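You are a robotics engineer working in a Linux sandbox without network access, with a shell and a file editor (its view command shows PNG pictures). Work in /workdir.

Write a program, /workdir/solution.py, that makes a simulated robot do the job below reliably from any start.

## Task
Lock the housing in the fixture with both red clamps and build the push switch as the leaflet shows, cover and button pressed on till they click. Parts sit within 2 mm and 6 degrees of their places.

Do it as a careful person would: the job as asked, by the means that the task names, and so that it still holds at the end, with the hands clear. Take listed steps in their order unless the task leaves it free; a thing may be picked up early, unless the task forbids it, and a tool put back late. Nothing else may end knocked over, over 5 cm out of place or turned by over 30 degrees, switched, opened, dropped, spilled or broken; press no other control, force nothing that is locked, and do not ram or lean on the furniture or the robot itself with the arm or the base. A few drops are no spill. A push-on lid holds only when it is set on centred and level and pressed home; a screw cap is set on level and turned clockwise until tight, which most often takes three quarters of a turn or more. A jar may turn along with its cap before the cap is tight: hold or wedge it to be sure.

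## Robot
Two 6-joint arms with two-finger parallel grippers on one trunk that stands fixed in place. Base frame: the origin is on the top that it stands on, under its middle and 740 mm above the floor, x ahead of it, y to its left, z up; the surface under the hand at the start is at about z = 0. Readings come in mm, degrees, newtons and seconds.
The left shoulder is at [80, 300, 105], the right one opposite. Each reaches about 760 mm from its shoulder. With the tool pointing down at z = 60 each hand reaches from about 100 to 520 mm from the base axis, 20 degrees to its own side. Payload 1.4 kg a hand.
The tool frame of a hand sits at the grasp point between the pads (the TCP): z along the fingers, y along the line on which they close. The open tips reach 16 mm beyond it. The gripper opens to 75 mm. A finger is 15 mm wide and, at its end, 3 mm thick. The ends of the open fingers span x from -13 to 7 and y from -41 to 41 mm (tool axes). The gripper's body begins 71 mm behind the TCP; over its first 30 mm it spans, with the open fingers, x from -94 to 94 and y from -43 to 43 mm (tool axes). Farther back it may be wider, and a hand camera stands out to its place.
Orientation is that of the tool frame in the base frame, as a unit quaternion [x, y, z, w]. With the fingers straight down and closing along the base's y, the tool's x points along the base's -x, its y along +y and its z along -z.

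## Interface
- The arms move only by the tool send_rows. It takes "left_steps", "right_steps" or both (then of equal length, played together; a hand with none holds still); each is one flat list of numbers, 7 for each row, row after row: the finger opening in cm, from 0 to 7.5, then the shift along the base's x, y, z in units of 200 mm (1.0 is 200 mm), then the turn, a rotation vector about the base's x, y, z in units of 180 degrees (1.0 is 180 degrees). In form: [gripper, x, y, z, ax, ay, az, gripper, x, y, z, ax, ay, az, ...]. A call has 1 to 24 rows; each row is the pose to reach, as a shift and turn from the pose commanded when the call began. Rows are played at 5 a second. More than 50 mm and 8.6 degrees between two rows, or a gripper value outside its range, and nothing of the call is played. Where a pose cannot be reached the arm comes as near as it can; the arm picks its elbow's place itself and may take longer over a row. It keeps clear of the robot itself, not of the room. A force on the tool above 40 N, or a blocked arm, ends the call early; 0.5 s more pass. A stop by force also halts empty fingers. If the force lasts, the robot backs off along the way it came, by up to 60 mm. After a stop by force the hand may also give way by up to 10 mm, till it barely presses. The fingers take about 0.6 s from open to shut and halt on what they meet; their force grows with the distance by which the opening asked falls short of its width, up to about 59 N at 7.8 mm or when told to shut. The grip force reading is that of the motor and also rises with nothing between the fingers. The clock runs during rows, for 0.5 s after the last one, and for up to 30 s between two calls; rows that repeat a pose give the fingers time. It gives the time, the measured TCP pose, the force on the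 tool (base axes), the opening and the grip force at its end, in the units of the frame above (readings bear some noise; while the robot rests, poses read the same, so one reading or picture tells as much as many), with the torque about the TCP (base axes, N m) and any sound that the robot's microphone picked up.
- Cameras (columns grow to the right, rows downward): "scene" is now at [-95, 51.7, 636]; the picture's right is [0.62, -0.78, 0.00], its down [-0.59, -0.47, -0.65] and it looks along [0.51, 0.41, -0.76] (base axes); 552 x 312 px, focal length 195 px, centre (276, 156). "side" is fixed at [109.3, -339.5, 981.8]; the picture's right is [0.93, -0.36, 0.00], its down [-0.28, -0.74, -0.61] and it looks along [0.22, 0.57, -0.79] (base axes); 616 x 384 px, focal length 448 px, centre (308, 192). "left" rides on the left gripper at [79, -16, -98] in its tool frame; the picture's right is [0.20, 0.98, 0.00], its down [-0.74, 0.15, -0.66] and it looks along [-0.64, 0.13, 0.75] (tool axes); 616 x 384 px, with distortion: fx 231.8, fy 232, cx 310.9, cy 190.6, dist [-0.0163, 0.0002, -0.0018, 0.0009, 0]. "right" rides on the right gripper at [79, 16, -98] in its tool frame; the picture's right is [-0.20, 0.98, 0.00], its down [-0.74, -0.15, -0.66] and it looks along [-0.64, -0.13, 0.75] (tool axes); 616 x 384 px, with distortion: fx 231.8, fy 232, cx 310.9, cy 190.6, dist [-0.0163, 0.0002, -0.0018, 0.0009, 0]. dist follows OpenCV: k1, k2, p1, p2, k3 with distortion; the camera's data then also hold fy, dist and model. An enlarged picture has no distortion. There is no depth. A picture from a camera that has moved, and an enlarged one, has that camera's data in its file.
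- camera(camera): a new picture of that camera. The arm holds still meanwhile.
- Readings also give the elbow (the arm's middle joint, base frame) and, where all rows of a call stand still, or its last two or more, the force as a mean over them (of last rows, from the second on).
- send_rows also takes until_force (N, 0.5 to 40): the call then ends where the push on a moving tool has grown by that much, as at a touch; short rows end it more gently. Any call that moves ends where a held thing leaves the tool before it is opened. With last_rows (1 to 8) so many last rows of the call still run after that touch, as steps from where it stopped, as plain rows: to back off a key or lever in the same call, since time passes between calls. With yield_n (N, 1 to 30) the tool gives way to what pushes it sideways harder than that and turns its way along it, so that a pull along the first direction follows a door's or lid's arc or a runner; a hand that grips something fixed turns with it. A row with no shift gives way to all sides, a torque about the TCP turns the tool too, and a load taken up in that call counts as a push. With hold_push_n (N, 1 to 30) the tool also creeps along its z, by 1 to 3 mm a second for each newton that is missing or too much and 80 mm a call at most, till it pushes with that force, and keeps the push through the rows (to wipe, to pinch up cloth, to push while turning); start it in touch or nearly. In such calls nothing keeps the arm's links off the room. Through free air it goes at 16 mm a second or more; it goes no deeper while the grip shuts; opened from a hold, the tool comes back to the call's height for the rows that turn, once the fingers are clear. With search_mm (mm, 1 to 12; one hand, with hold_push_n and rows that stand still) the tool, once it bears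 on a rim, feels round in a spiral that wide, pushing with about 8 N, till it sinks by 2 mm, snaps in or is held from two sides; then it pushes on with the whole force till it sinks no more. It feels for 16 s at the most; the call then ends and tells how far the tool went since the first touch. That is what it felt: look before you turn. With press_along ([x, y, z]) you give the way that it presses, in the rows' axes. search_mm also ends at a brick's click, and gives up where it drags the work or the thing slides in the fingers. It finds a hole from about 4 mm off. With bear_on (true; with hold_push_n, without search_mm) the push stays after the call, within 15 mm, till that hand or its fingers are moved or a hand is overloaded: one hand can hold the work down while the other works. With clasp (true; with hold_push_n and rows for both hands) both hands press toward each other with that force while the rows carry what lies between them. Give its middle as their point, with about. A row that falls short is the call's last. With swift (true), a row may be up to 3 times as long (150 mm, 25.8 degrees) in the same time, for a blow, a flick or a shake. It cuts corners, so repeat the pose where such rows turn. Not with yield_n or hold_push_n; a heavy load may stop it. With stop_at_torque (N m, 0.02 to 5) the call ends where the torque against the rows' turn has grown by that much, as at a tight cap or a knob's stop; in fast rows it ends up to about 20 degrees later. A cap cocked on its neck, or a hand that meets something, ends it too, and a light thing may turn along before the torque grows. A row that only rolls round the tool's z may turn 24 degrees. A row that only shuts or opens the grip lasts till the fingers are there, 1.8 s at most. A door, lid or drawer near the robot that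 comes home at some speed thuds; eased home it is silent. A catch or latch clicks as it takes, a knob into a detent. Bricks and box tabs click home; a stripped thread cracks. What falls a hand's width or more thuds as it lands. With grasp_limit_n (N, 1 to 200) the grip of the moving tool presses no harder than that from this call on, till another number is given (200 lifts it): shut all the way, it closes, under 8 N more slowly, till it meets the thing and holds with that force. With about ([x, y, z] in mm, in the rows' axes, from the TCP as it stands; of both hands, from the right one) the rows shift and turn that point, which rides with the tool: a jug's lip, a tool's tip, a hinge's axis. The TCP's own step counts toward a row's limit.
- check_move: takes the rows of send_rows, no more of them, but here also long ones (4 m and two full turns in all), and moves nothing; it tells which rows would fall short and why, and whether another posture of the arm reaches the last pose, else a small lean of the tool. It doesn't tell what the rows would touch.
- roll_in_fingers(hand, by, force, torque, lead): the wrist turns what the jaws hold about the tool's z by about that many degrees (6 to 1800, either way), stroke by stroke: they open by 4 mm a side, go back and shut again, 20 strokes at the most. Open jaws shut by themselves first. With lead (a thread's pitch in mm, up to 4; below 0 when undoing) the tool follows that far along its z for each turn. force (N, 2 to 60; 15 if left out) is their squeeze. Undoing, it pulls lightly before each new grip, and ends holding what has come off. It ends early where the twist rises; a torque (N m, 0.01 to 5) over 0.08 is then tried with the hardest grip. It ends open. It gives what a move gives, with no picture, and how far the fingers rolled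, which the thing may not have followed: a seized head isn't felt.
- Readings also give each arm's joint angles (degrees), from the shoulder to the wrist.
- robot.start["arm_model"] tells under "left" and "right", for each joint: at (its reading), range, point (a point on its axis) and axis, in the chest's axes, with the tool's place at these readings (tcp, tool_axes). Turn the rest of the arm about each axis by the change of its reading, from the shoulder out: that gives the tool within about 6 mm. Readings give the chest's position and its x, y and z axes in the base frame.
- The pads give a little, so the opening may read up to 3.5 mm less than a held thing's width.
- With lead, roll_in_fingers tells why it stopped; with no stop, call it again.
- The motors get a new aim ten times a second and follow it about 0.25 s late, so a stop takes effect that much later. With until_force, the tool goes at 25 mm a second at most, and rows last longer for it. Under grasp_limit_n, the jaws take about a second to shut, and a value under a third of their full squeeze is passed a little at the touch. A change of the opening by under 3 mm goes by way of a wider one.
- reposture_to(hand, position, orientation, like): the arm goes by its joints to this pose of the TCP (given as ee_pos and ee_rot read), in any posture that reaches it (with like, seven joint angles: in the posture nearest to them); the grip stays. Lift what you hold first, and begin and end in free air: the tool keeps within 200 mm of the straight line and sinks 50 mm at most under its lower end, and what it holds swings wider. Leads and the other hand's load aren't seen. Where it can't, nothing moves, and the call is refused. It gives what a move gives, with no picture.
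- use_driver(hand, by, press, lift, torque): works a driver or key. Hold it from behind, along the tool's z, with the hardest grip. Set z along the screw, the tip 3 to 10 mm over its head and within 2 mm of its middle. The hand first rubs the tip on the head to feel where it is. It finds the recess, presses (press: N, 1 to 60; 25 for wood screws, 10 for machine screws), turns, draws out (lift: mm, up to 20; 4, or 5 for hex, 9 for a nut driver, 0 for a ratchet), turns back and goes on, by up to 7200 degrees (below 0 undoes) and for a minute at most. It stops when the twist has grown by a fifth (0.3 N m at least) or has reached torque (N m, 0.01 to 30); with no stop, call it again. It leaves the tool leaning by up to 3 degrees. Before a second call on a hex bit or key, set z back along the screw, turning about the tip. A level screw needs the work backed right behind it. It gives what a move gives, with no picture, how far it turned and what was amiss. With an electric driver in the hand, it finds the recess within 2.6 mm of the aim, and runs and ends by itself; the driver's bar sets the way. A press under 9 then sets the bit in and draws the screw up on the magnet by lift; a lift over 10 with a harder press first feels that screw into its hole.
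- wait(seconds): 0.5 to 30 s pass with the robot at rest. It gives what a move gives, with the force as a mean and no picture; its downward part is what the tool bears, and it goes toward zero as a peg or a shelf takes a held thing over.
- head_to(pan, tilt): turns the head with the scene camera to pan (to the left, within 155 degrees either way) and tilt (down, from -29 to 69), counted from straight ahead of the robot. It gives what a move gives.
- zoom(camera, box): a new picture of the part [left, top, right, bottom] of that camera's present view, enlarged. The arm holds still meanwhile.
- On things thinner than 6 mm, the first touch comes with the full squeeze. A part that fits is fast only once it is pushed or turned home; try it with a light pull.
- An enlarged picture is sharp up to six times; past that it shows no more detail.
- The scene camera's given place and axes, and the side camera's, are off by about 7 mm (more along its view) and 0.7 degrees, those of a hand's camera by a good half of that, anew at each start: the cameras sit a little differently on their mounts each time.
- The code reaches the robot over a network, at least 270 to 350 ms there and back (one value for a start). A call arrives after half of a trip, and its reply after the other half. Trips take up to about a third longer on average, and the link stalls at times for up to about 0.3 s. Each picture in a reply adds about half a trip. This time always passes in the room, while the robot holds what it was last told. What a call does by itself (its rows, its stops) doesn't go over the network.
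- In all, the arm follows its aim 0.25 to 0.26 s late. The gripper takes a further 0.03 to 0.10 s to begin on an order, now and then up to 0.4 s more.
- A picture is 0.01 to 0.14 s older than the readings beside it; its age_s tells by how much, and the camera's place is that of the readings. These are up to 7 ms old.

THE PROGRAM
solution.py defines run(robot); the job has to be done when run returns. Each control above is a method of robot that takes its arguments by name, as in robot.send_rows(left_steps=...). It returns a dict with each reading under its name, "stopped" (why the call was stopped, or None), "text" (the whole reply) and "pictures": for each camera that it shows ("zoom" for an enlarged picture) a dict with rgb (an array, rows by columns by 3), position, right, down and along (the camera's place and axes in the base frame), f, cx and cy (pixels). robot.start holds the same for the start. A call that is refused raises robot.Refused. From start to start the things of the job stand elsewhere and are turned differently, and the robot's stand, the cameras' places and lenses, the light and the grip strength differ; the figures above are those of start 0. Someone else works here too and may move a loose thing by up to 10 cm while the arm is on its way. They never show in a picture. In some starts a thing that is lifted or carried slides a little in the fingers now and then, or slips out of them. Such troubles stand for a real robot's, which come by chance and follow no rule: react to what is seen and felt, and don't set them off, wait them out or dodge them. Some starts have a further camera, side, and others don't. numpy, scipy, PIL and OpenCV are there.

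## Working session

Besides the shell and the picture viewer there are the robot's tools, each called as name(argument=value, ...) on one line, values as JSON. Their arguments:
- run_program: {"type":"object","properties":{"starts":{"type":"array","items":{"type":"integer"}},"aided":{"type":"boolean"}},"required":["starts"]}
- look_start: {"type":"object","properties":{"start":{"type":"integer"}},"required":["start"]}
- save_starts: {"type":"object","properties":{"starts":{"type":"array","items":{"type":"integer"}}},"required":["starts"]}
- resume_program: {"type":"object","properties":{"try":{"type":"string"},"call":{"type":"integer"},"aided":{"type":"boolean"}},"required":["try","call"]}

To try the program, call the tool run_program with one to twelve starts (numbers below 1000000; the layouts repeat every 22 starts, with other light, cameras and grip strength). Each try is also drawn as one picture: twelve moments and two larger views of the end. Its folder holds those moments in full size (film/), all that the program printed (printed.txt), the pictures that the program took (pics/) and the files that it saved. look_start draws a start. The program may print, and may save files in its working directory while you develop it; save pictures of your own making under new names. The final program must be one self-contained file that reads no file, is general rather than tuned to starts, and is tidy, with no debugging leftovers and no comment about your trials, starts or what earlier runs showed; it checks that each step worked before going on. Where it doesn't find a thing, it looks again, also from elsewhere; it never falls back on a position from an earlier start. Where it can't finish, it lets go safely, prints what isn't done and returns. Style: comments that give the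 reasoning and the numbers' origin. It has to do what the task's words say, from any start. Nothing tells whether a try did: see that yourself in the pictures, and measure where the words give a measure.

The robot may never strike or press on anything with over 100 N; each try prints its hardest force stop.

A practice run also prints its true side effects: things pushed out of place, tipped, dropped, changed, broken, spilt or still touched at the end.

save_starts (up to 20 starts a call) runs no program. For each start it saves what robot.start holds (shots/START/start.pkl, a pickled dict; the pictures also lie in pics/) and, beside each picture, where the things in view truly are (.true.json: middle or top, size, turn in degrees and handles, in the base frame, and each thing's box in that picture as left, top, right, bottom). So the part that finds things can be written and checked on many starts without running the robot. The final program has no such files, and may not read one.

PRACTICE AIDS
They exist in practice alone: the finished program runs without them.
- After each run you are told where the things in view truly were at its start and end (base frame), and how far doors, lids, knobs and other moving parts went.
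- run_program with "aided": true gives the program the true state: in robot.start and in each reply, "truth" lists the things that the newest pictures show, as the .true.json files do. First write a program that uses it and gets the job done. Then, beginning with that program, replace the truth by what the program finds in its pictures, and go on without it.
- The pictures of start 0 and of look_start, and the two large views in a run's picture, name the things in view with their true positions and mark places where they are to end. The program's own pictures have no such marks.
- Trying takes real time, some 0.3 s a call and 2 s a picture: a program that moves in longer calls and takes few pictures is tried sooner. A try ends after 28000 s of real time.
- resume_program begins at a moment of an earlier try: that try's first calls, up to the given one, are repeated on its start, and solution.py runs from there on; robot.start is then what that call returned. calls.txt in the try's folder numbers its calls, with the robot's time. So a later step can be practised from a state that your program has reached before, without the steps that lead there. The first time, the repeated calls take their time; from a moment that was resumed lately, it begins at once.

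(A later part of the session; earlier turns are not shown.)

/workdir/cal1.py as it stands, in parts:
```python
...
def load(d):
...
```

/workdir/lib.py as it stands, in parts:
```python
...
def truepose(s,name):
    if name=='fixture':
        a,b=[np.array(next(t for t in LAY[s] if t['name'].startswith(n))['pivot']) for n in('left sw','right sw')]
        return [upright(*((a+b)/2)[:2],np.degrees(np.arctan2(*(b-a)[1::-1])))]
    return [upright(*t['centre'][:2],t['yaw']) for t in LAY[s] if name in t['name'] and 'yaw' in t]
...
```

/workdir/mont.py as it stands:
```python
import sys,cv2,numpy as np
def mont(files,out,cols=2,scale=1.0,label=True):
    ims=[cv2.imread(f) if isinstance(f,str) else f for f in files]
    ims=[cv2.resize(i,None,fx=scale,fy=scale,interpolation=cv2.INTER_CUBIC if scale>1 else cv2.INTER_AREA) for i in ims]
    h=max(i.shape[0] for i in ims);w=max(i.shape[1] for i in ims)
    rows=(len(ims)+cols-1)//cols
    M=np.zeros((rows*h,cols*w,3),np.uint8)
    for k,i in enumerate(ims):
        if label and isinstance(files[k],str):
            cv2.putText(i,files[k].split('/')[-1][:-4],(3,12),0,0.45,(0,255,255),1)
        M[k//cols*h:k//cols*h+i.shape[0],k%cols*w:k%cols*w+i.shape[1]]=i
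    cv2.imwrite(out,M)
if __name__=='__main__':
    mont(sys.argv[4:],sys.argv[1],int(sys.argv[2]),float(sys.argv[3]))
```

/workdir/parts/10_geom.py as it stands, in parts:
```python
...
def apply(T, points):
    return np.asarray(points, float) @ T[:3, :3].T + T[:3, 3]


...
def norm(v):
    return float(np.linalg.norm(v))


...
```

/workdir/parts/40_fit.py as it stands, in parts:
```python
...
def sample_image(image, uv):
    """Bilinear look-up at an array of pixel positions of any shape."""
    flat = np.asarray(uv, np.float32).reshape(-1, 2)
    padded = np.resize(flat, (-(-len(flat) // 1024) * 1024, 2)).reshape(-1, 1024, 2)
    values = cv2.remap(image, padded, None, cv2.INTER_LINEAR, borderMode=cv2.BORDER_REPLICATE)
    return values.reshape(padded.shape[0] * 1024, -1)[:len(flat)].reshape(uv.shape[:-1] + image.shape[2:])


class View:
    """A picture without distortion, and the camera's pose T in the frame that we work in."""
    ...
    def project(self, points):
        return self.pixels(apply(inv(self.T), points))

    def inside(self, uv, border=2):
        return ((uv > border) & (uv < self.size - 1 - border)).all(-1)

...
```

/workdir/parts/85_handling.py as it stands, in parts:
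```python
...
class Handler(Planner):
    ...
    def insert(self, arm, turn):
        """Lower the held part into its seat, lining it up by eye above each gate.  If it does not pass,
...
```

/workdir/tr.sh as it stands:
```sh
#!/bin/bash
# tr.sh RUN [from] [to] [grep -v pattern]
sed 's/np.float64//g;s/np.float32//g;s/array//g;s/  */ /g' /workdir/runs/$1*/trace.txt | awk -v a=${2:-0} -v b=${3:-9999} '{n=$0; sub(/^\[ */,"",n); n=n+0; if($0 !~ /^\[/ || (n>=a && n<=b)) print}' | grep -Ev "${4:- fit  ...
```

```bash
cd /workdir && W=330 ./tr.sh 038_start50 140 183 | head -50; echo; ./tr.sh 038_start49 27 130 "route|settle|hints [^c]|hints co[vr]| fit |plates" | head -70
```

```text
[144] TEXT send_rows None left hand out of reach, approached as far as the arm can: row 5 (row 5: the arm would meet the robot's body; short by 9.0 mm and 6.0 degrees)
[144] SETBACK the left arm reports: out of reach 
[145] ADVANCE orange terminal clock 403.9
[145] choice orange terminal 53.0 ('left', '(-0.0 3.9 30.2 | 116.4 -116.4 20.5)', '(1.1 3.6 0.6 | 19.3 -2.5 -18.4)', (44.0))
[145] stroke orange terminal -1.0162249985965648 ('left', '(128.7 343.4 37.9 | -98.8 -125.2 55.7)', ([ 21., -1., 47., -7., -9., -101.]), ([15.63, 88.63, 0. ]), ([12.76, 23.1 , 26.14]))
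[145] SETBACK it found no way there; nothing moved Traceback (most recent call last):
 File "/workdir/parts/90_job.py", line 79, in insist
 action()
 ~~~~~~^^
 File "/workdir/parts/90_job.py", line 94, in <lambda>
 if not self.insist(lambda: self.advance(name), lambda: name in self.fitted, 24):
 ~~~~~~~~~~~~^^^^^^
 File "/workdir/harness.py", line 73, in advance
 return _advance(self,name)
 File "/workdir/parts/90_job.py", line 38, in advance
 self.fetch(name)
 ~~~~~~~~~~^^^^^^
 File "/workdir/parts/90_job.py", line 46, in fetch
 self.rake(stroke[1], name, *stroke[2:])
 ~~~~~~~~~^^^^^^^^^^^^^^^^^^^^^^^^^^^^^^
 File "/workdir/parts/85_handling.py", line 110, in rake
 self.travel(arm, arm.solve(tool) - 25 * dip)
 ~~~~~~~~~~~^^^^^^^^^^^^^^^^^^^^^^^^^^^^^^^^^
 File "/workdir/parts/70_cell.py", line 139, in travel
 File "/workdir/harness.py", line 81, in route
 ~~~~~~^^^^^^^^^^^^^^^
 File "/workdir/parts/70_cell.py", line 89, in route
 arm.get_in_step()
 ~~~~~~~~~~~~~~~^^
 File "/workdir/parts/60_arm.py", line 92, in get_in_step
 reply = self.robot.reposture_to(hand=self.side, position=T[:3, 3].tolist(),
 orientation=Rotation.from_matrix(T[:3, :3]).as_quat().tolist())
 File "/workdir/harness.py", line 13, in call
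 r=getattr(s._r,n)(**kw);s.n+=1;s.note(r)
 ~~~~~~~~~~~~^^
Refused: it found no way there; nothing moved

[146] ADVANCE orange terminal clock 422.0
[146] choice orange terminal 53.1 ('left', '(-0.0 3.9 30.2 | 116.4 -116.4 20.5)', '(1.1 3.6 0.6 | 19.3 -2.5 -18.4)', (44.0))
[146] stroke orange terminal -0.0677911749223421 ('left', '(125.5 345.6 39.0 | 77.7 -116.5 1.5)', ([ 41., 12., 43., -15., 4., 28.]), ([ 18.23, 103.4 , 0. ]), ([13.74, 19.28, 27.25]))
[146] SETBACK it found no way there; nothing moved Traceback (most recent call last):
 File "/workdir/parts/90_job.py", line 79, in insist
 action()
 ~~~~~~^^
 File "/workdir/parts/90_job.py", line 94, in <lambda>
 if not self.insist(lambda: self.advance(name), lambda: name in self.fitted, 24):

[ 28] hints contact unit [((1.47), ([478., 436.]))]
[ 28] FIND orange terminal
[ 40] inspect orange terminal [704. 346. 12.] 1 ((0.76), (0.87), (0.47), '(705.7 340.5 0.8 | 0.2 -0.0 -161.1)')
[ 40] inspect orange terminal [722. 331. 12.] 1 ((0.22), (0.6), (0.0), '(715.0 335.2 -3.9 | 0.6 -0.1 154.3)')
[ 40] FOUND orange terminal (705.4 340.5 0.0 | 0.0 -0.0 -161.1)
[ 40] FIND button
[ 43] inspect button [ 109. -132. 8.] 1 ((0.87), (0.96), (1.83), '(107.1 -126.5 4.9 | -0.8 -0.2 -3.2)')
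[ 43] FOUND button (107.6 -126.5 0.0 | -0.0 -0.0 -3.3)
[ 43] FIND housing
[ 45] inspect housing [156. 172. 7.] 1 ((0.59), (0.87), (0.26), '(153.3 176.4 -1.1 | -0.4 -0.2 100.1)')
[ 45] inspect housing [183. 69. 41.] 5 ((0.35), (0.68), (0.07), '(214.8 93.6 20.2 | 160.6 66.7 3.7)')
[ 45] FOUND housing (152.7 176.5 -0.0 | -0.0 -0.0 100.1)
[ 45] FIND cover
[ 47] inspect cover [311. -42. 10.] 1 ((0.81), (0.96), (0.22), '(323.2 -31.9 2.1 | -0.3 0.2 32.9)')
[ 47] inspect cover [419. -92. 10.] 1 ((0.43), (0.59), (0.13), '(425.8 -118.1 1.1 | -0.2 0.2 -124.2)')
[ 47] FOUND cover (323.4 -31.4 0.0 | -0.0 0.0 32.9)
[ 47] FIND green terminal
[ 49] inspect green terminal [153. -39. 12.] 1 ((0.8), (0.83), (0.42), '(146.1 -45.2 2.1 | -0.8 -0.5 -113.5)')
[ 49] FOUND green terminal (147.1 -44.1 0.0 | -0.0 -0.0 -113.5)
[ 49] FIND lamp
[ 51] inspect lamp [493. 238. 24.] 1 ((0.56), (0.89), (1.45), '(492.5 240.6 -2.7 | 0.1 0.4 -2.6)')
[ 51] inspect lamp [495. 243. 7.] 2 ((0.5), (0.87), (0.0), '(493.0 241.4 25.1 | -153.5 93.4 -0.6)')
[ 51] FOUND lamp (492.9 239.9 -0.0 | -0.0 0.0 -2.6)
[ 51] FIND first cord grip
[ 53] inspect first cord grip [ 240. -220. 12.] 1 ((0.64), (0.8), (1.44), '(230.3 -213.3 6.2 | -0.8 0.5 107.7)')
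[ 53] inspect first cord grip [ 242. -220. 9.] 3 ((0.48), (0.78), (0.0), '(229.8 -212.7 31.0 | 144.6 -106.0 2.0)')
[ 53] FOUND first cord grip (231.8 -212.8 0.0 | -0.0 0.0 107.9)
[ 53] FIND second cord grip
[ 55] inspect second cord grip [430. 93. 12.] 1 ((0.65), (0.88), (1.54), '(433.4 94.1 -1.2 | 0.7 -0.0 26.4)')
[ 55] inspect second cord grip [387. 122. 12.] 1 ((0.16), (0.43), (0.17), '(389.7 123.4 0.4 | -0.0 -0.1 44.2)')
[ 55] inspect second cord grip [432. 95. 9.] 3 ((0.51), (0.9), (0.0), '(433.4 93.7 23.2 | -174.1 -40.5 -1.8)')
[ 55] inspect second cord grip [387. 125. 9.] 3 ((0.49), (0.7), (0.14), '(388.7 120.5 5.2 | 42.0 -103.4 -99.9)')
[ 55] FOUND second cord grip (433.4 93.1 -0.0 | 0.0 -0.0 26.4)
[ 55] FIND contact unit
[ 57] explore [ 80. 440. 0.] 0.688043736020603
[ 59] hints contact unit []
[ 59] explore [740. 80. 0.] 0.6032199291088565
[ 62] hints contact unit []
[ 62] explore [500. 240. 0.] 0.5613901787844537
[ 64] hints contact unit []
[ 64] explore [140. 360. 0.] 0.413130067295564
[ 79] hints contact unit []
[ 79] explore [-100. 20. 0.] 0.3948697243540864
[ 83] hints contact unit [((1.07), ([123., 221.])), ((1.06), ([ 117., -102.]))]
[ 85] inspect contact unit [ 87. -123. 17.] 5 None
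[ 85] explore [ 140. -380. 0.] 0.3296827335496896
[ 87] hints contact unit [((1.03), ([ 111., -627.]))]
[ 91] inspect contact unit [ 120. -639. 9.] 1 ((0.2), (0.46), (0.04), '(125.5 -635.7 -2.5 | 0.2 0.4 -36.6)')
[ 91] explore [ 0. 360. 0.] 0.30935319277957757
[ 94] hints contact unit [((1.59), ([278., 179.])), ((0.93), ([ 42., 265.]))]
[ 94] explore [400. 720. 0.] 0.30278735899179093
[ 97] hints contact unit []
[ 97] explore [ 660. -100. 0.] 0.2682729687634168
[100] hints contact unit [((1.06), ([539., 69.]))]
[102] inspect contact unit [554. 108. 9.] 1 ((0.2), (0.41), (0.0), '(564.8 100.4 -1.3 | -0.2 -0.3 -67.6)')
[102] inspect contact unit [512. 51. 9.] 1 None
[102] inspect contact unit [548. 96. 17.] 5 ((0.23), (0.44), (0.02), '(547.2 98.3 13.6 | 24.2 86.0 -24.8)')
[102] inspect contact unit [518. 51. 17.] 5 ((0.32), (0.51), (0.05), '(509.5 45.6 13.1 | -53.8 89.5 -89.8)')
[102] explore [480. 180. 0.] 0.21913386627028208
[104] hints contact unit []
[104] explore [ 0. -420. 0.] 0.20737070787774647
[106] hints contact unit []
[106] explore [420. 280. 0.] 0.17465265052725173
[108] hints contact unit []
[108] explore [60. 0. 0.] 0.1636310115341102
[110] hints contact unit []
[110] explore [-20. 380. 0.] 0.16302849696735627
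[114] hints contact unit [((0.99), ([ 42., 268.]))]
[114] explore [300. 20. 0.] 0.15887929575317192
[117] hints contact unit []
```

```bash
cd /workdir && n=$(grep -m1 "cannot be made out" runs/038_start44/trace.txt | cut -c2-4); ./tr.sh 038_start44 $((n-12)) $((n+45)) "route" | head -80; grep -B8 -A14 "held thing" runs/038_start48/trace.txt | cut -c1-200 | head -60
```

```text
[133] fit contact unit sup 0.60 mer 0.58 L1975 f1017 off (0.8 -0.5 -1.6 | -0.3 -0.4 0.1) sig 1.7 0.5 1.9s
[137] settle (-0.0 -0.3 4.3 | -0.4 0.6 -0.0) -> (-0.3 1.6 -0.7 | -0.7 0.2 -0.0) in 4
[138] fit contact unit sup 0.60 mer 0.59 L2016 f1017 off (0.4 -0.8 -0.4 | -0.3 -0.2 0.1) sig 1.2 0.3 1.7s
[141] settle (-0.1 1.9 -0.7 | -0.8 0.3 -0.0) -> (-0.4 1.5 -1.2 | -0.7 0.1 -0.0) in 3
[142] closed 5.4 7.0 7.0
[144] fit contact unit sup 0.14 mer 0.07 L1506 f958 off (-1.1 1.8 1.6 | 1.9 -2.0 1.6) sig 2.1 2.7 1.5s
[144] fit contact unit sup 0.19 mer 0.13 L1543 f958 off (2.7 2.4 2.1 | 2.7 -7.9 3.7) sig 7.4 10.5 1.7s
[144] SETBACK the contact unit cannot be made out in the fingers 
[146] ADVANCE contact unit clock 383.0
[146] deliver contact unit 0.6768571895444294 inf False
[148] fit fixture sup 0.75 mer 0.74 L2168 f375 off (-2.5 -0.9 0.5 | -0.2 0.3 0.1) sig 3.7 0.9 2.6s
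[148] fit housing sup 0.67 mer 0.66 L2464 f375 off (0.2 -0.1 -0.0 | 0.3 0.4 -0.0) sig 0.7 0.4 0.6s
[148] fit contact unit sup 0.33 mer 0.27 L758 f375 off (11.4 -0.2 0.4 | 0.2 4.9 0.1) sig 7.5 10.6 2.0s
[148] fit contact unit sup 0.34 mer 0.31 L761 f375 off (11.6 -0.2 0.7 | 0.2 5.0 0.1) sig 10.3 14.6 2.3s
[148] SETBACK the contact unit cannot be made out in the fingers 
[149] ADVANCE contact unit clock 394.6
[149] deliver contact unit 4.660139135174367 inf False
[151] fit fixture sup 0.76 mer 0.76 L1865 f352 off (-0.3 0.4 0.2 | -0.0 -0.1 -0.0) sig 1.2 0.3 3.4s
[151] fit housing sup 0.70 mer 0.69 L2270 f352 off (0.0 0.0 0.1 | 0.1 0.2 -0.0) sig 0.6 0.3 0.4s
[151] fit contact unit sup 0.29 mer 0.27 L670 f352 off (5.8 2.3 2.6 | 2.0 -13.5 2.2) sig 10.3 14.7 2.0s
[151] fit contact unit sup 0.31 mer 0.28 L738 f352 off (14.4 0.2 -1.3 | 0.3 2.8 -0.5) sig 12.5 17.8 4.1s
[151] SETBACK the contact unit cannot be made out in the fingers 
[152] ADVANCE contact unit clock 402.2
[152] deliver contact unit 8.655705190266568 11.306429862180016 (320.0 320.0 0.0 | -0.0 -0.0 -150.0)
[154] fit fixture sup 0.78 mer 0.77 L1740 f335 off (0.2 0.0 -0.8 | -0.1 -0.1 -0.0) sig 0.7 0.2 1.2s
[154] fit housing sup 0.69 mer 0.69 L2160 f335 off (-0.0 0.0 -0.4 | 0.0 0.1 -0.0) sig 0.5 0.2 0.2s
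[154] fit contact unit sup 0.31 mer 0.29 L673 f335 off (11.6 0.1 -6.1 | 0.7 1.3 -0.9) sig 12.6 17.9 1.5s
[154] fit contact unit sup 0.31 mer 0.29 L691 f335 off (13.9 -0.3 -1.7 | -0.3 2.8 -0.6) sig 14.4 20.6 1.2s
[154] SETBACK the contact unit cannot be made out in the fingers 
[155] ADVANCE contact unit clock 414.9
[155] deliver contact unit 12.656210891714284 11.308701521220362 (320.0 320.0 0.0 | -0.0 -0.0 -150.0)
[162] fit contact unit sup 0.72 mer 0.69 L1681 f972 off (-5.8 -0.2 0.6 | -0.0 0.1 15.7) sig 6.7 6.1 1.5s
[162] ADVANCE contact unit clock 428.1
[162] choice contact unit 1.2 ('left', '(-0.0 -2.0 32.2 | -122.0 122.0 10.7)', '(0.0 0.0 0.0 | 0.0 0.0 0.0)', (46.0))
[164] fit contact unit sup 0.70 mer 0.70 L1673 f966 off (0.7 0.4 -0.1 | -0.4 0.1 0.1) sig 4.0 1.0 2.7s
[164] settle (-0.6 -2.5 0.2 | 0.1 0.4 0.3) -> (-0.6 -2.5 0.2 | 0.1 0.4 0.3) in 0
[166] fit contact unit sup 0.61 mer 0.61 L1887 f861 off (-0.1 -0.7 -0.4 | -0.2 0.0 0.1) sig 2.0 0.5 2.3s
[166] settle (1.2 0.4 0.3 | -0.1 0.2 0.1) -> (1.2 0.4 0.3 | -0.1 0.2 0.1) in 0
[167] closed 25.3 26.0 26.0
[169] fit contact unit sup 0.68 mer 0.68 L1714 f863 off (-0.1 0.6 -0.2 | 0.2 -0.1 -0.1) sig 1.7 2.7 1.2s
[169] ADVANCE contact unit clock 444.4
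[169] deliver contact unit 0.879449479359287 inf False
[171] fit fixture sup 0.60 mer 0.59 L3171 f532 off (0.6 1.2 -0.2 | 0.3 -0.1 0.0) sig 3.5 0.9 2.3s
[171] fit housing sup 0.52 mer 0.51 L3299 f532 off (-0.1 -0.1 0.4 | 0.0 -0.3 -0.1) sig 0.6 0.3 0.9s
[171] fit contact unit sup 0.71 mer 0.70 L1054 f532 off (-0.1 0.4 -0.4 | 0.2 -0.0 -0.1) sig 1.2 1.6 2.3s
[175] settle (1.3 1.6 14.9 | -0.3 -1.6 -0.1) -> (-0.1 -0.4 1.1 | 0.2 -0.3 0.1) in 4
[176] fit fixture sup 0.57 mer 0.56 L3026 f566 off (0.9 0.0 -0.2 | 0.0 -0.0 0.0) sig 1.8 0.5 1.5s
[176] fit housing sup 0.50 mer 0.47 L3569 f566 off (0.0 -0.3 0.2 | -0.4 -0.5 -0.3) sig 0.5 0.3 0.2s
[176] fit contact unit sup 0.69 mer 0.69 L1123 f566 off (-0.0 0.2 -0.2 | -0.0 -0.0 -0.0) sig 1.2 1.6 0.4s
[178] settle (0.1 -0.1 1.6 | 0.2 0.0 0.1) -> (-0.4 -0.1 1.4 | 0.4 0.4 -0.1) in 2
[179] fit fixture sup 0.54 mer 0.53 L3002 f574 off (-0.0 0.2 -0.0 | 0.1 0.2 0.0) sig 1.0 0.3 2.1s
[179] fit housing sup 0.51 mer 0.48 L3797 f574 off (0.1 -0.3 0.3 | -0.2 -0.4 -0.2) sig 0.4 0.2 0.3s
[179] fit contact unit sup 0.69 mer 0.69 L1139 f574 off (-0.0 0.1 -0.2 | -0.0 -0.0 -0.1) sig 1.2 1.6 0.6s
[180] settle (-0.3 -0.0 1.7 | 0.4 0.4 -0.1) -> (-0.5 -0.2 0.8 | 0.4 0.5 -0.1) in 1
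[181] fit fixture sup 0.55 mer 0.55 L2873 f577 off (-0.1 -0.1 -0.3 | 0.0 0.1 0.2) sig 0.7 0.2 4.6s
[181] fit housing sup 0.52 mer 0.50 L3825 f577 off (0.1 -0.3 0.1 | -0.1 -0.3 -0.1) sig 0.4 0.2 0.5s
[181] fit contact unit sup 0.70 mer 0.70 L1145 f577 off (-0.0 0.1 -0.1 | -0.0 -0.0 -0.0) sig 1.2 1.6 1.0s
[182] settle (-0.1 -0.0 1.5 | 0.4 0.5 -0.1) -> (-0.5 -0.1 -1.2 | 0.2 0.2 -0.1) in 1
[183] fit fixture sup 0.54 mer 0.54 L3014 f583 off (-0.0 0.4 0.1 | 0.1 0.2 0.1) sig 0.7 0.2 3.8s
[183] fit housing sup 0.49 mer 0.47 L3866 f583 off (0.1 -0.2 0.3 | -0.1 -0.3 -0.2) sig 0.4 0.2 0.9s
[183] fit contact unit sup 0.69 mer 0.69 L1156 f583 off (-0.0 0.1 -0.0 | 0.0 -0.0 -0.1) sig 1.2 1.6 1.5s
[183] entry (-0.4 0.0 3.4 | 1.0 0.8 -0.1)
[184] down (-0.1 -0.4 6.2 | 0.5 0.4 -0.0) 12.6 []
[185] fit fixture sup 0.60 mer 0.60 L3041 f562 off (0.2 -0.2 -1.1 | 0.0 0.1 0.1) sig 1.4 0.4 1.6s
[185] fit housing sup 0.49 mer 0.46 L3824 f562 off (-0.0 -0.5 0.1 | -0.2 -0.3 -0.3) sig 0.4 0.2 0.2s
[185] fit contact unit sup 0.69 mer 0.69 L853 f562 off (0.1 0.0 -0.0 | 0.1 -0.1 -0.0) sig 1.2 1.6 1.0s
[185] seen (0.1 0.1 7.3 | 0.6 0.3 0.0)
[189] fit fixture sup 0.56 mer 0.55 L3732 f636 off (0.8 1.1 1.1 | 0.2 0.1 0.1) sig 1.8 0.5 3.6s
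[189] fit housing sup 0.51 mer 0.46 L3918 f636 off (-0.8 -0.4 0.3 | -0.3 -0.3 -0.1) sig 0.4 0.3 1.1s
[189] fit contact unit sup 0.76 mer 0.76 L971 f636 off (-0.3 0.1 -0.3 | 0.1 0.2 0.0) sig 2.1 1.2 2.7s
[189] seat contact unit (-0.3 -0.0 -0.1 | 0.1 0.2 0.0)
[189] ADVANCE orange terminal clock 486.8
[189] choice orange terminal 6.0 ('left', '(3.9 -0.0 32.5 | -177.3 0.0 31.3)', '(0.0 0.0 0.0 | 0.0 0.0 0.0)', (48.0))
[307]    route left [-79. -11.  43. -33.   0.  11.] 2 0.4s
[309]    fit cover sup 0.89 mer 0.88 L1347 f419 off (-1.7 0.3 2.4 | 0.5 0.6 0.5) sig 4.0 1.0 0.7s
[310]    settle (-2.3 0.1 -6.4 | 0.3 -0.4 -0.9) -> (1.5 0.1 1.5 | 0.1 0.5 0.1) in 1
[312]    fit cover sup 0.88 mer 0.86 L1464 f411 off (0.2 1.8 0.3 | 0.2 0.2 -0.4) sig 1.9 0.6 1.9s
[313]    settle (0.0 -1.4 -0.3 | -0.0 -0.2 0.4) -> (0.6 -0.6 -0.4 | -0.3 -0.0 0.4) in 1
[314]    fit cover sup 0.87 mer 0.87 L1499 f420 off (-0.1 0.1 0.3 | 0.1 0.0 -0.1) sig 0.7 0.3 0.2s
[314]    settle (-0.1 -0.7 -0.6 | -0.2 -0.2 0.5) -> (-0.1 -0.7 -0.6 | -0.2 -0.2 0.5) in 0
[315] closed 55.7 56.0 56.0
[316]   TEXT send_rows stopped in row 7 (left hand): the held thing left the tool; the commanded pose is now the measured one stopped in row 7 (left hand): the held thing left the tool; the commanded 
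[316] SETBACK the left arm reports: stopped in row 7 (left hand): the held thing left the tool; the commanded pose is now the measured one 
[318] ADVANCE cover clock 761.3
[318] FIND cover
[319]    route left [-70. -19.  38. -24.  -1.  18.] 1 1.2s
[321] inspect cover [ 94. 106.  10.] 1 (np.float64(0.94), np.float64(0.96), np.float64(0.23), '(84.1 125.9 0.9 | -0.1 0.3 114.7)')
[321] FOUND cover (84.2 126.1 0.0 | -0.0 0.0 114.7)
[321] ADVANCE cover clock 764.5
[321] choice cover 4.5 ('left', '(-2.0 0.0 22.2 | 179.3 -0.0 15.7)', '(0.0 0.0 0.0 | 0.0 0.0 0.0)', np.float64(75.0))
[321]    route left [-77.   2.  34. -26.  -2.  11.] 1 0.1s
[323]    fit cover sup 0.95 mer 0.95 L1166 f429 off (0.7 1.0 0.7 | 0.2 0.3 -0.2) sig 2.8 0.7 1.9s
[323]    settle (1.8 -0.5 0.3 | 0.0 -0.2 0.2) -> (1.8 -0.5 0.3 | 0.0 -0.2 0.2) in 0
[325]    fit cover sup 0.91 mer 0.91 L1274 f404 off (0.3 0.8 0.4 | -0.1 0.0 -0.1) sig 1.7 0.5 0.9s
[325]    settle (-0.2 0.1 -0.5 | -0.1 -0.2 0.2) -> (-0.2 0.1 -0.5 | -0.1 -0.2 0.2) in 0
[326] closed 55.7 56.0 56.0
[328]    fit cover sup 0.87 mer 0.87 L1312 f399 off (-0.6 0.1 0.1 | 0.3 0.1 -0.3) sig 1.5 2.7 0.9s
```

```bash
cd /workdir && grep -v '^  \|^Trace\|^Refused\|^$' runs/038_start50/trace.txt | awk '{n=$0; sub(/^\[ */,"",n); n=n+0; if(n>=131 && n<=165) print}' | sed 's/np.float64//g;s/array//g;s/  */ /g' | grep -v "choice\|ADVANCE\|SETBACK" | cut -c1-230 | head -70; P=runs/038_start49/pics; python3 mont.py v/a.png 3 0.5 runs/038_start44/fits/138.jpg runs/038_start44/fits/144.jpg runs/038_start44/fits/148.jpg $(ls runs/038_start50/fits/*.jpg | tail -3);  python3 mont.py v/b.png 4 0.5 $(ls $P/*.png | awk -F/ '{n=$NF+0; if(n>=62 && n<=76) print}')
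```

```text
[131] fit fixture sup 0.57 mer 0.56 L2971 f428 off (0.8 -0.0 0.1 | -0.0 -0.3 -0.0) sig 1.1 0.3 3.7s
[131] fit housing sup 0.64 mer 0.60 L2607 f428 off (0.8 0.2 -0.4 | 0.4 0.2 -0.1) sig 0.5 0.3 0.8s
[131] fit contact unit sup 0.68 mer 0.68 L787 f428 off (0.0 -0.0 -0.1 | -0.0 0.1 -0.0) sig 1.2 1.6 1.3s
[131] settle (-0.4 -0.1 -1.2 | -0.8 -0.3 0.2) -> (-0.4 -0.1 -1.2 | -0.8 -0.3 0.2) in 0
[131] entry (-0.2 0.1 3.2 | 0.3 -0.6 0.2)
[132] down (-0.2 0.3 7.3 | 0.1 -0.2 0.2) 13.8 []
[133] fit fixture sup 0.67 mer 0.66 L2454 f396 off (0.4 0.9 -1.4 | 0.4 0.0 0.0) sig 1.5 0.4 4.1s
[133] fit housing sup 0.67 mer 0.66 L2574 f396 off (-0.3 0.1 -0.3 | 0.3 0.2 -0.0) sig 0.5 0.3 0.8s
[133] fit contact unit sup 0.65 mer 0.65 L566 f396 off (0.6 0.1 -0.3 | 0.1 -0.6 0.0) sig 1.2 1.6 2.5s
[133] seen (0.6 0.4 8.6 | -0.3 -0.8 0.2)
[137] fit fixture sup 0.65 mer 0.63 L2899 f435 off (0.7 -1.3 1.5 | -0.5 -0.4 -0.1) sig 1.9 0.5 2.0s
[137] fit housing sup 0.66 mer 0.61 L2766 f435 off (-0.7 -0.5 -0.6 | 0.3 0.2 -0.1) sig 0.6 0.3 0.3s
[137] fit contact unit sup 0.72 mer 0.72 L633 f435 off (0.3 0.4 -0.3 | -0.2 -0.2 0.1) sig 2.1 1.2 0.3s
[137] seat contact unit (0.0 0.3 0.4 | -0.2 -0.3 0.1)
[137] stroke orange terminal -1.428815501202962 ('left', '(128.4 343.0 38.1 | 107.1 -91.3 -12.8)', ([ 45., 7., 45., -13., 6., 56.]), ([ 18.23, 103.4 , 0. ]), ([12.97, 22.71, 26.32]))
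[137] route left [ 45. -16. 45. -13. 6. 56.] 3 1.8s
[140] fit orange terminal sup 0.77 mer 0.76 L1366 f1097 off (0.9 -0.3 0.3 | -0.3 -0.7 -0.0) sig 4.4 1.1 2.2s
[142] fit orange terminal sup 0.66 mer 0.65 L983 f1164 off (-0.7 -1.5 0.8 | -0.3 0.2 0.3) sig 2.5 0.6 1.0s
[144] TEXT send_rows None left hand out of reach, approached as far as the arm can: row 5 (row 5: the arm would meet the robot's body; short by 9.0 mm and 6.0 degrees)
[145] stroke orange terminal -1.0162249985965648 ('left', '(128.7 343.4 37.9 | -98.8 -125.2 55.7)', ([ 21., -1., 47., -7., -9., -101.]), ([15.63, 88.63, 0. ]), ([12.76, 23.1 , 26.14]))
[146] stroke orange terminal -0.0677911749223421 ('left', '(125.5 345.6 39.0 | 77.7 -116.5 1.5)', ([ 41., 12., 43., -15., 4., 28.]), ([ 18.23, 103.4 , 0. ]), ([13.74, 19.28, 27.25]))
[147] stroke orange terminal 0.586290558239499 ('left', '(129.9 343.1 37.2 | 119.8 -75.7 -19.6)', ([ 46., 5., 45., -11., 7., 72.]), ([ 18.23, 103.4 , 0. ]), ([12.05, 24.07, 25.47]))
[148] stroke orange terminal 0.9147228603880553 ('left', '(128.2 341.6 38.0 | -82.2 -140.7 39.8)', ([ 18., -9., 50., -12., -9., -81.]), ([ 18.23, 103.4 , 0. ]), ([12.12, 24.32, 24.73]))
[149] stroke orange terminal 2.073515439144529 ('left', '(124.6 342.8 39.4 | 99.9 -112.1 -4.4)', ([ 45., -2., 48., -17., 5., 40.]), ([ 18.23, 103.4 , 0. ]), ([14.15, 21.03, 26.07]))
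[150] stroke orange terminal 4.697624391255326 ('left', '(128.7 343.4 37.9 | -98.8 -125.2 55.7)', ([ 21., -1., 47., -7., -9., -101.]), ([15.63, 88.63, 0. ]), ([12.76, 23.1 , 26.14]))
[151] route left [ 21. -23. 47. -7. -9. -101.] 2 13.9s
[154] fit orange terminal sup 0.89 mer 0.58 L1553 f905 off (4.6 0.3 -0.5 | -0.4 -0.4 -6.1) sig 3.9 1.0 3.4s
[156] fit orange terminal sup 0.87 mer 0.82 L1782 f940 off (1.0 -0.9 -0.6 | -0.8 0.1 -1.3) sig 2.3 0.6 0.8s
[158] TEXT send_rows None left hand out of reach, approached as far as the arm can: row 4 (row 4: the arm would meet the robot's body; short by 8.0 mm and 5.0 degrees)
[159] TEXT send_rows None left hand out of reach, approached as far as the arm can: row 3 (row 3: joint 4 at its end (1 is at the shoulder); short by 5.0 mm and 0.0 degrees)
[160] TEXT send_rows None left hand out of reach, approached as far as the arm can: row 2 (row 2: joint 4 at its end (1 is at the shoulder); short by 9.0 mm and 1.0 degrees)
[161] TEXT send_rows None left hand out of reach, approached as far as the arm can: row 2 (row 2: joint 4 at its end (1 is at the shoulder); short by 9.0 mm and 1.0 degrees)
[162] TEXT send_rows None left hand out of reach, approached as far as the arm can: row 2 (row 2: joint 4 at its end (1 is at the shoulder); short by 9.0 mm and 1.0 degrees)
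[163] TEXT send_rows None left hand out of reach, approached as far as the arm can: row 2 (row 2: joint 4 at its end (1 is at the shoulder); short by 10.0 mm and 1.0 degrees)
[164] TEXT send_rows None left hand out of reach, approached as far as the arm can: row 2 (row 2: joint 4 at its end (1 is at the shoulder); short by 9.0 mm and 1.0 degrees)
[165] TEXT send_rows None left hand out of reach, approached as far as the arm can: row 2 (row 2: joint 4 at its end (1 is at the shoulder); short by 9.0 mm and 1.0 degrees)
```

View /workdir/v/a.png

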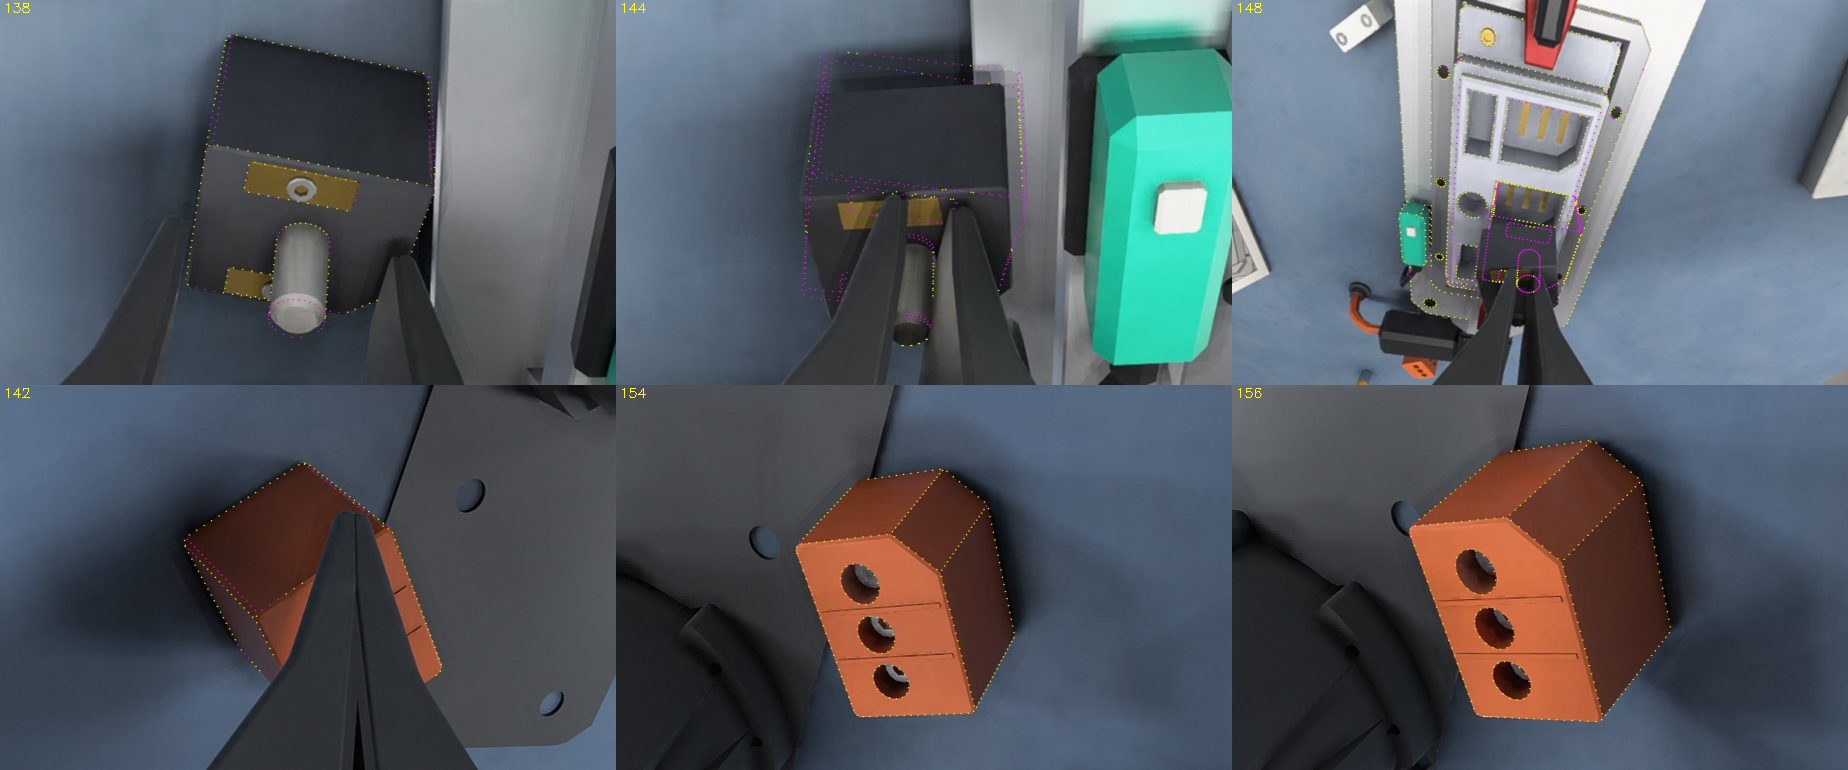

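View /workdir/v/b.png

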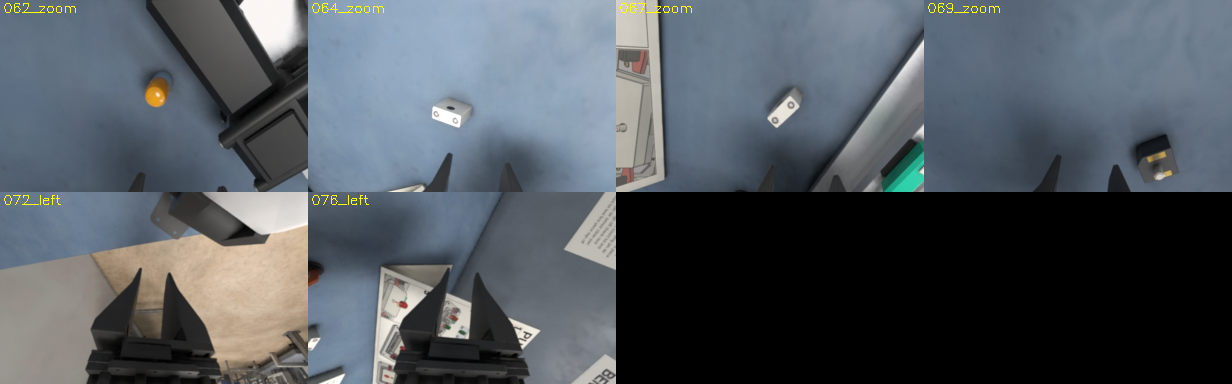

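save_starts(starts=[1000,1001,1002,1003,1004,1005,1006,1007,1008,1009,1010,1011,1012,1013,1014,1015,1016,1017,1018,1019])

```text
shots/1000: start.pkl, pics/000_scene.true.json, pics/000_right.true.json, pics/000_left.true.json, pics/000_side.true.json
shots/1001: start.pkl, pics/000_scene.true.json, pics/000_right.true.json, pics/000_left.true.json, pics/000_side.true.json
shots/1002: start.pkl, pics/000_scene.true.json, pics/000_right.true.json, pics/000_left.true.json, pics/000_side.true.json
shots/1003: start.pkl, pics/000_scene.true.json, pics/000_right.true.json, pics/000_left.true.json, pics/000_side.true.json
shots/1004: start.pkl, pics/000_scene.true.json, pics/000_right.true.json, pics/000_left.true.json, pics/000_side.true.json
shots/1005: start.pkl, pics/000_scene.true.json, pics/000_right.true.json, pics/000_left.true.json, pics/000_side.true.json
shots/1006: start.pkl, pics/000_scene.true.json, pics/000_right.true.json, pics/000_left.true.json, pics/000_side.true.json
shots/1007: start.pkl, pics/000_scene.true.json, pics/000_right.true.json, pics/000_left.true.json, pics/000_side.true.json
shots/1008: start.pkl, pics/000_scene.true.json, pics/000_right.true.json, pics/000_left.true.json, pics/000_side.true.json
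shots/1009: start.pkl, pics/000_scene.true.json, pics/000_right.true.json, pics/000_left.true.json, pics/000_side.true.json
shots/1010: start.pkl, pics/000_scene.true.json, pics/000_right.true.json, pics/000_left.true.json, pics/000_side.true.json
shots/1011: start.pkl, pics/000_scene.true.json, pics/000_right.true.json, pics/000_left.true.json, pics/000_side.true.json
shots/1012: start.pkl, pics/000_scene.true.json, pics/000_right.true.json, pics/000_left.true.json, pics/000_side.true.json
shots/1013: start.pkl, pics/000_scene.true.json, pics/000_right.true.json, pics/000_left.true.json, pics/000_side.true.json
shots/1014: start.pkl, pics/000_scene.true.json, pics/000_right.true.json, pics/000_left.true.json, pics/000_side.true.json
shots/1015: start.pkl, pics/000_scene.true.json, pics/000_right.true.json, pics/000_left.true.json, pics/000_side.true.json
shots/1016: start.pkl, pics/000_scene.true.json, pics/000_right.true.json, pics/000_left.true.json, pics/000_side.true.json
shots/1017: start.pkl, pics/000_scene.true.json, pics/000_right.true.json, pics/000_left.true.json, pics/000_side.true.json
shots/1018: start.pkl, pics/000_scene.true.json, pics/000_right.true.json, pics/000_left.true.json, pics/000_side.true.json
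shots/1019: start.pkl, pics/000_scene.true.json, pics/000_right.true.json, pics/000_left.true.json, pics/000_side.true.json
```

save_starts(starts=[1020,1021,1022,1023,1024,1025,1026,1027,1028,1029,1030,1031,1032,1033,1034,1035,1036,1037,1038,1039])

```text
shots/1020: start.pkl, pics/000_scene.true.json, pics/000_right.true.json, pics/000_left.true.json, pics/000_side.true.json
shots/1021: start.pkl, pics/000_scene.true.json, pics/000_right.true.json, pics/000_left.true.json, pics/000_side.true.json
shots/1022: start.pkl, pics/000_scene.true.json, pics/000_right.true.json, pics/000_left.true.json, pics/000_side.true.json
shots/1023: start.pkl, pics/000_scene.true.json, pics/000_right.true.json, pics/000_left.true.json, pics/000_side.true.json
shots/1024: start.pkl, pics/000_scene.true.json, pics/000_right.true.json, pics/000_left.true.json, pics/000_side.true.json
shots/1025: start.pkl, pics/000_scene.true.json, pics/000_right.true.json, pics/000_left.true.json, pics/000_side.true.json
shots/1026: start.pkl, pics/000_scene.true.json, pics/000_right.true.json, pics/000_left.true.json, pics/000_side.true.json
shots/1027: start.pkl, pics/000_scene.true.json, pics/000_right.true.json, pics/000_left.true.json, pics/000_side.true.json
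shots/1028: start.pkl, pics/000_scene.true.json, pics/000_right.true.json, pics/000_left.true.json, pics/000_side.true.json
shots/1029: start.pkl, pics/000_scene.true.json, pics/000_right.true.json, pics/000_left.true.json, pics/000_side.true.json
shots/1030: start.pkl, pics/000_scene.true.json, pics/000_right.true.json, pics/000_left.true.json, pics/000_side.true.json
shots/1031: start.pkl, pics/000_scene.true.json, pics/000_right.true.json, pics/000_left.true.json, pics/000_side.true.json
shots/1032: start.pkl, pics/000_scene.true.json, pics/000_right.true.json, pics/000_left.true.json, pics/000_side.true.json
shots/1033: start.pkl, pics/000_scene.true.json, pics/000_right.true.json, pics/000_left.true.json, pics/000_side.true.json
shots/1034: start.pkl, pics/000_scene.true.json, pics/000_right.true.json, pics/000_left.true.json, pics/000_side.true.json
shots/1035: start.pkl, pics/000_scene.true.json, pics/000_right.true.json, pics/000_left.true.json, pics/000_side.true.json
shots/1036: start.pkl, pics/000_scene.true.json, pics/000_right.true.json, pics/000_left.true.json, pics/000_side.true.json
shots/1037: start.pkl, pics/000_scene.true.json, pics/000_right.true.json, pics/000_left.true.json, pics/000_side.true.json
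shots/1038: start.pkl, pics/000_scene.true.json, pics/000_right.true.json, pics/000_left.true.json, pics/000_side.true.json
shots/1039: start.pkl, pics/000_scene.true.json, pics/000_right.true.json, pics/000_left.true.json, pics/000_side.true.json
```

```bash
cd /workdir && cat > v/q.py <<'EOF'
import sys;sys.path.insert(0,'/workdir')
from lib import *
import os
rows=[];ims=[]
for S in sorted(int(os.path.basename(d)) for d in glob.glob('shots/*')):
    st=pickle.load(open(f'shots/{S}/start.pkl','rb'));F=truepose(S%22,'fixture')[0]
    for cam in ('scene','left','right'):
        v=View(st['pictures'][cam]);log=np.log(v.smooth+8);t=np.dstack([log[...,0]-log[...,1],log[...,2]-log[...,1],log[...,1]])
        P=apply(F,np.array([(x,y,0) for x in range(-380,381,10) for y in range(-200,200,10) if abs(x)>200 or abs(y)>90]))
        C=apply(inv(v.T),P);uv=v.project(P);ok=v.inside(uv)&(C[:,2]>50)
        s=sample_image(t,uv[ok]) if ok.sum() else np.zeros((0,3))
        if len(s)<150: continue
        b=s[:,1]-s[:,0];m=s[np.argsort(b)[int(.85*len(b))]]
        for _ in range(5):
            near=np.linalg.norm(s[:,:2]-m[:2],axis=1)<.04;m=np.median(s[near],0)
        rows.append((S,cam,*m,near.mean()))
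        if cam=='scene': ims.append((m[1]-m[0],S,v.rgb))
A=np.array([r[2:] for r in rows])
for k,n in enumerate(['r/g','b/g','g','share']): print(n,np.percentile(A[:,k],[0,2,10,50,90,98,100]).round(2))
for r in sorted(rows,key=lambda r:r[3]-r[2])[:12]+sorted(rows,key=lambda r:r[3]-r[2])[-6:]: print(r[0],r[1],np.round(r[2:],2))
ims.sort(key=lambda i:i[0]);sel=ims[:3]+ims[-3:];print([i[1] for i in sel])
cv2.imwrite('v/a.png',np.vstack([np.hstack([i[2] for i in sel[k:k+3]]) for k in (0,3)])[...,::-1])
EOF
python3 v/q.py
```

```text
r/g [-0.3  -0.22 -0.19 -0.15 -0.11 -0.09  0.04]
b/g [-0.05  0.07  0.1   0.15  0.19  0.21  0.23]
g [4.55 4.6  4.7  4.92 5.13 5.26 5.34]
share [0.35 0.38 0.54 0.71 0.94 1.   1.  ]
7 right [-0.04 -0.05  4.7   0.78]
1023 left [0.04 0.07 4.91 0.47]
14 left [-0.08  0.01  4.76  0.58]
1034 right [-0.06  0.07  4.8   0.53]
21 scene [-0.1   0.06  5.08  0.84]
1011 left [-0.09  0.09  5.13  0.98]
1034 scene [-0.1   0.09  4.81  0.63]
1031 scene [-0.09  0.09  5.01  0.7 ]
1011 scene [-0.1   0.09  5.12  0.84]
24 right [-0.12  0.09  5.16  0.9 ]
13 right [-0.09  0.12  4.84  0.69]
1038 left [-0.12  0.09  4.55  0.83]
1039 left [-0.22  0.2   4.57  0.77]
12 scene [-0.22  0.2   4.94  0.67]
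1006 left [-0.22  0.21  4.73  0.7 ]
25 right [-0.25  0.19  4.92  0.95]
1039 right [-0.25  0.21  4.82  0.71]
1017 right [-0.3   0.23  4.91  0.72]
[21, 1034, 1031, 17, 4, 12]
```

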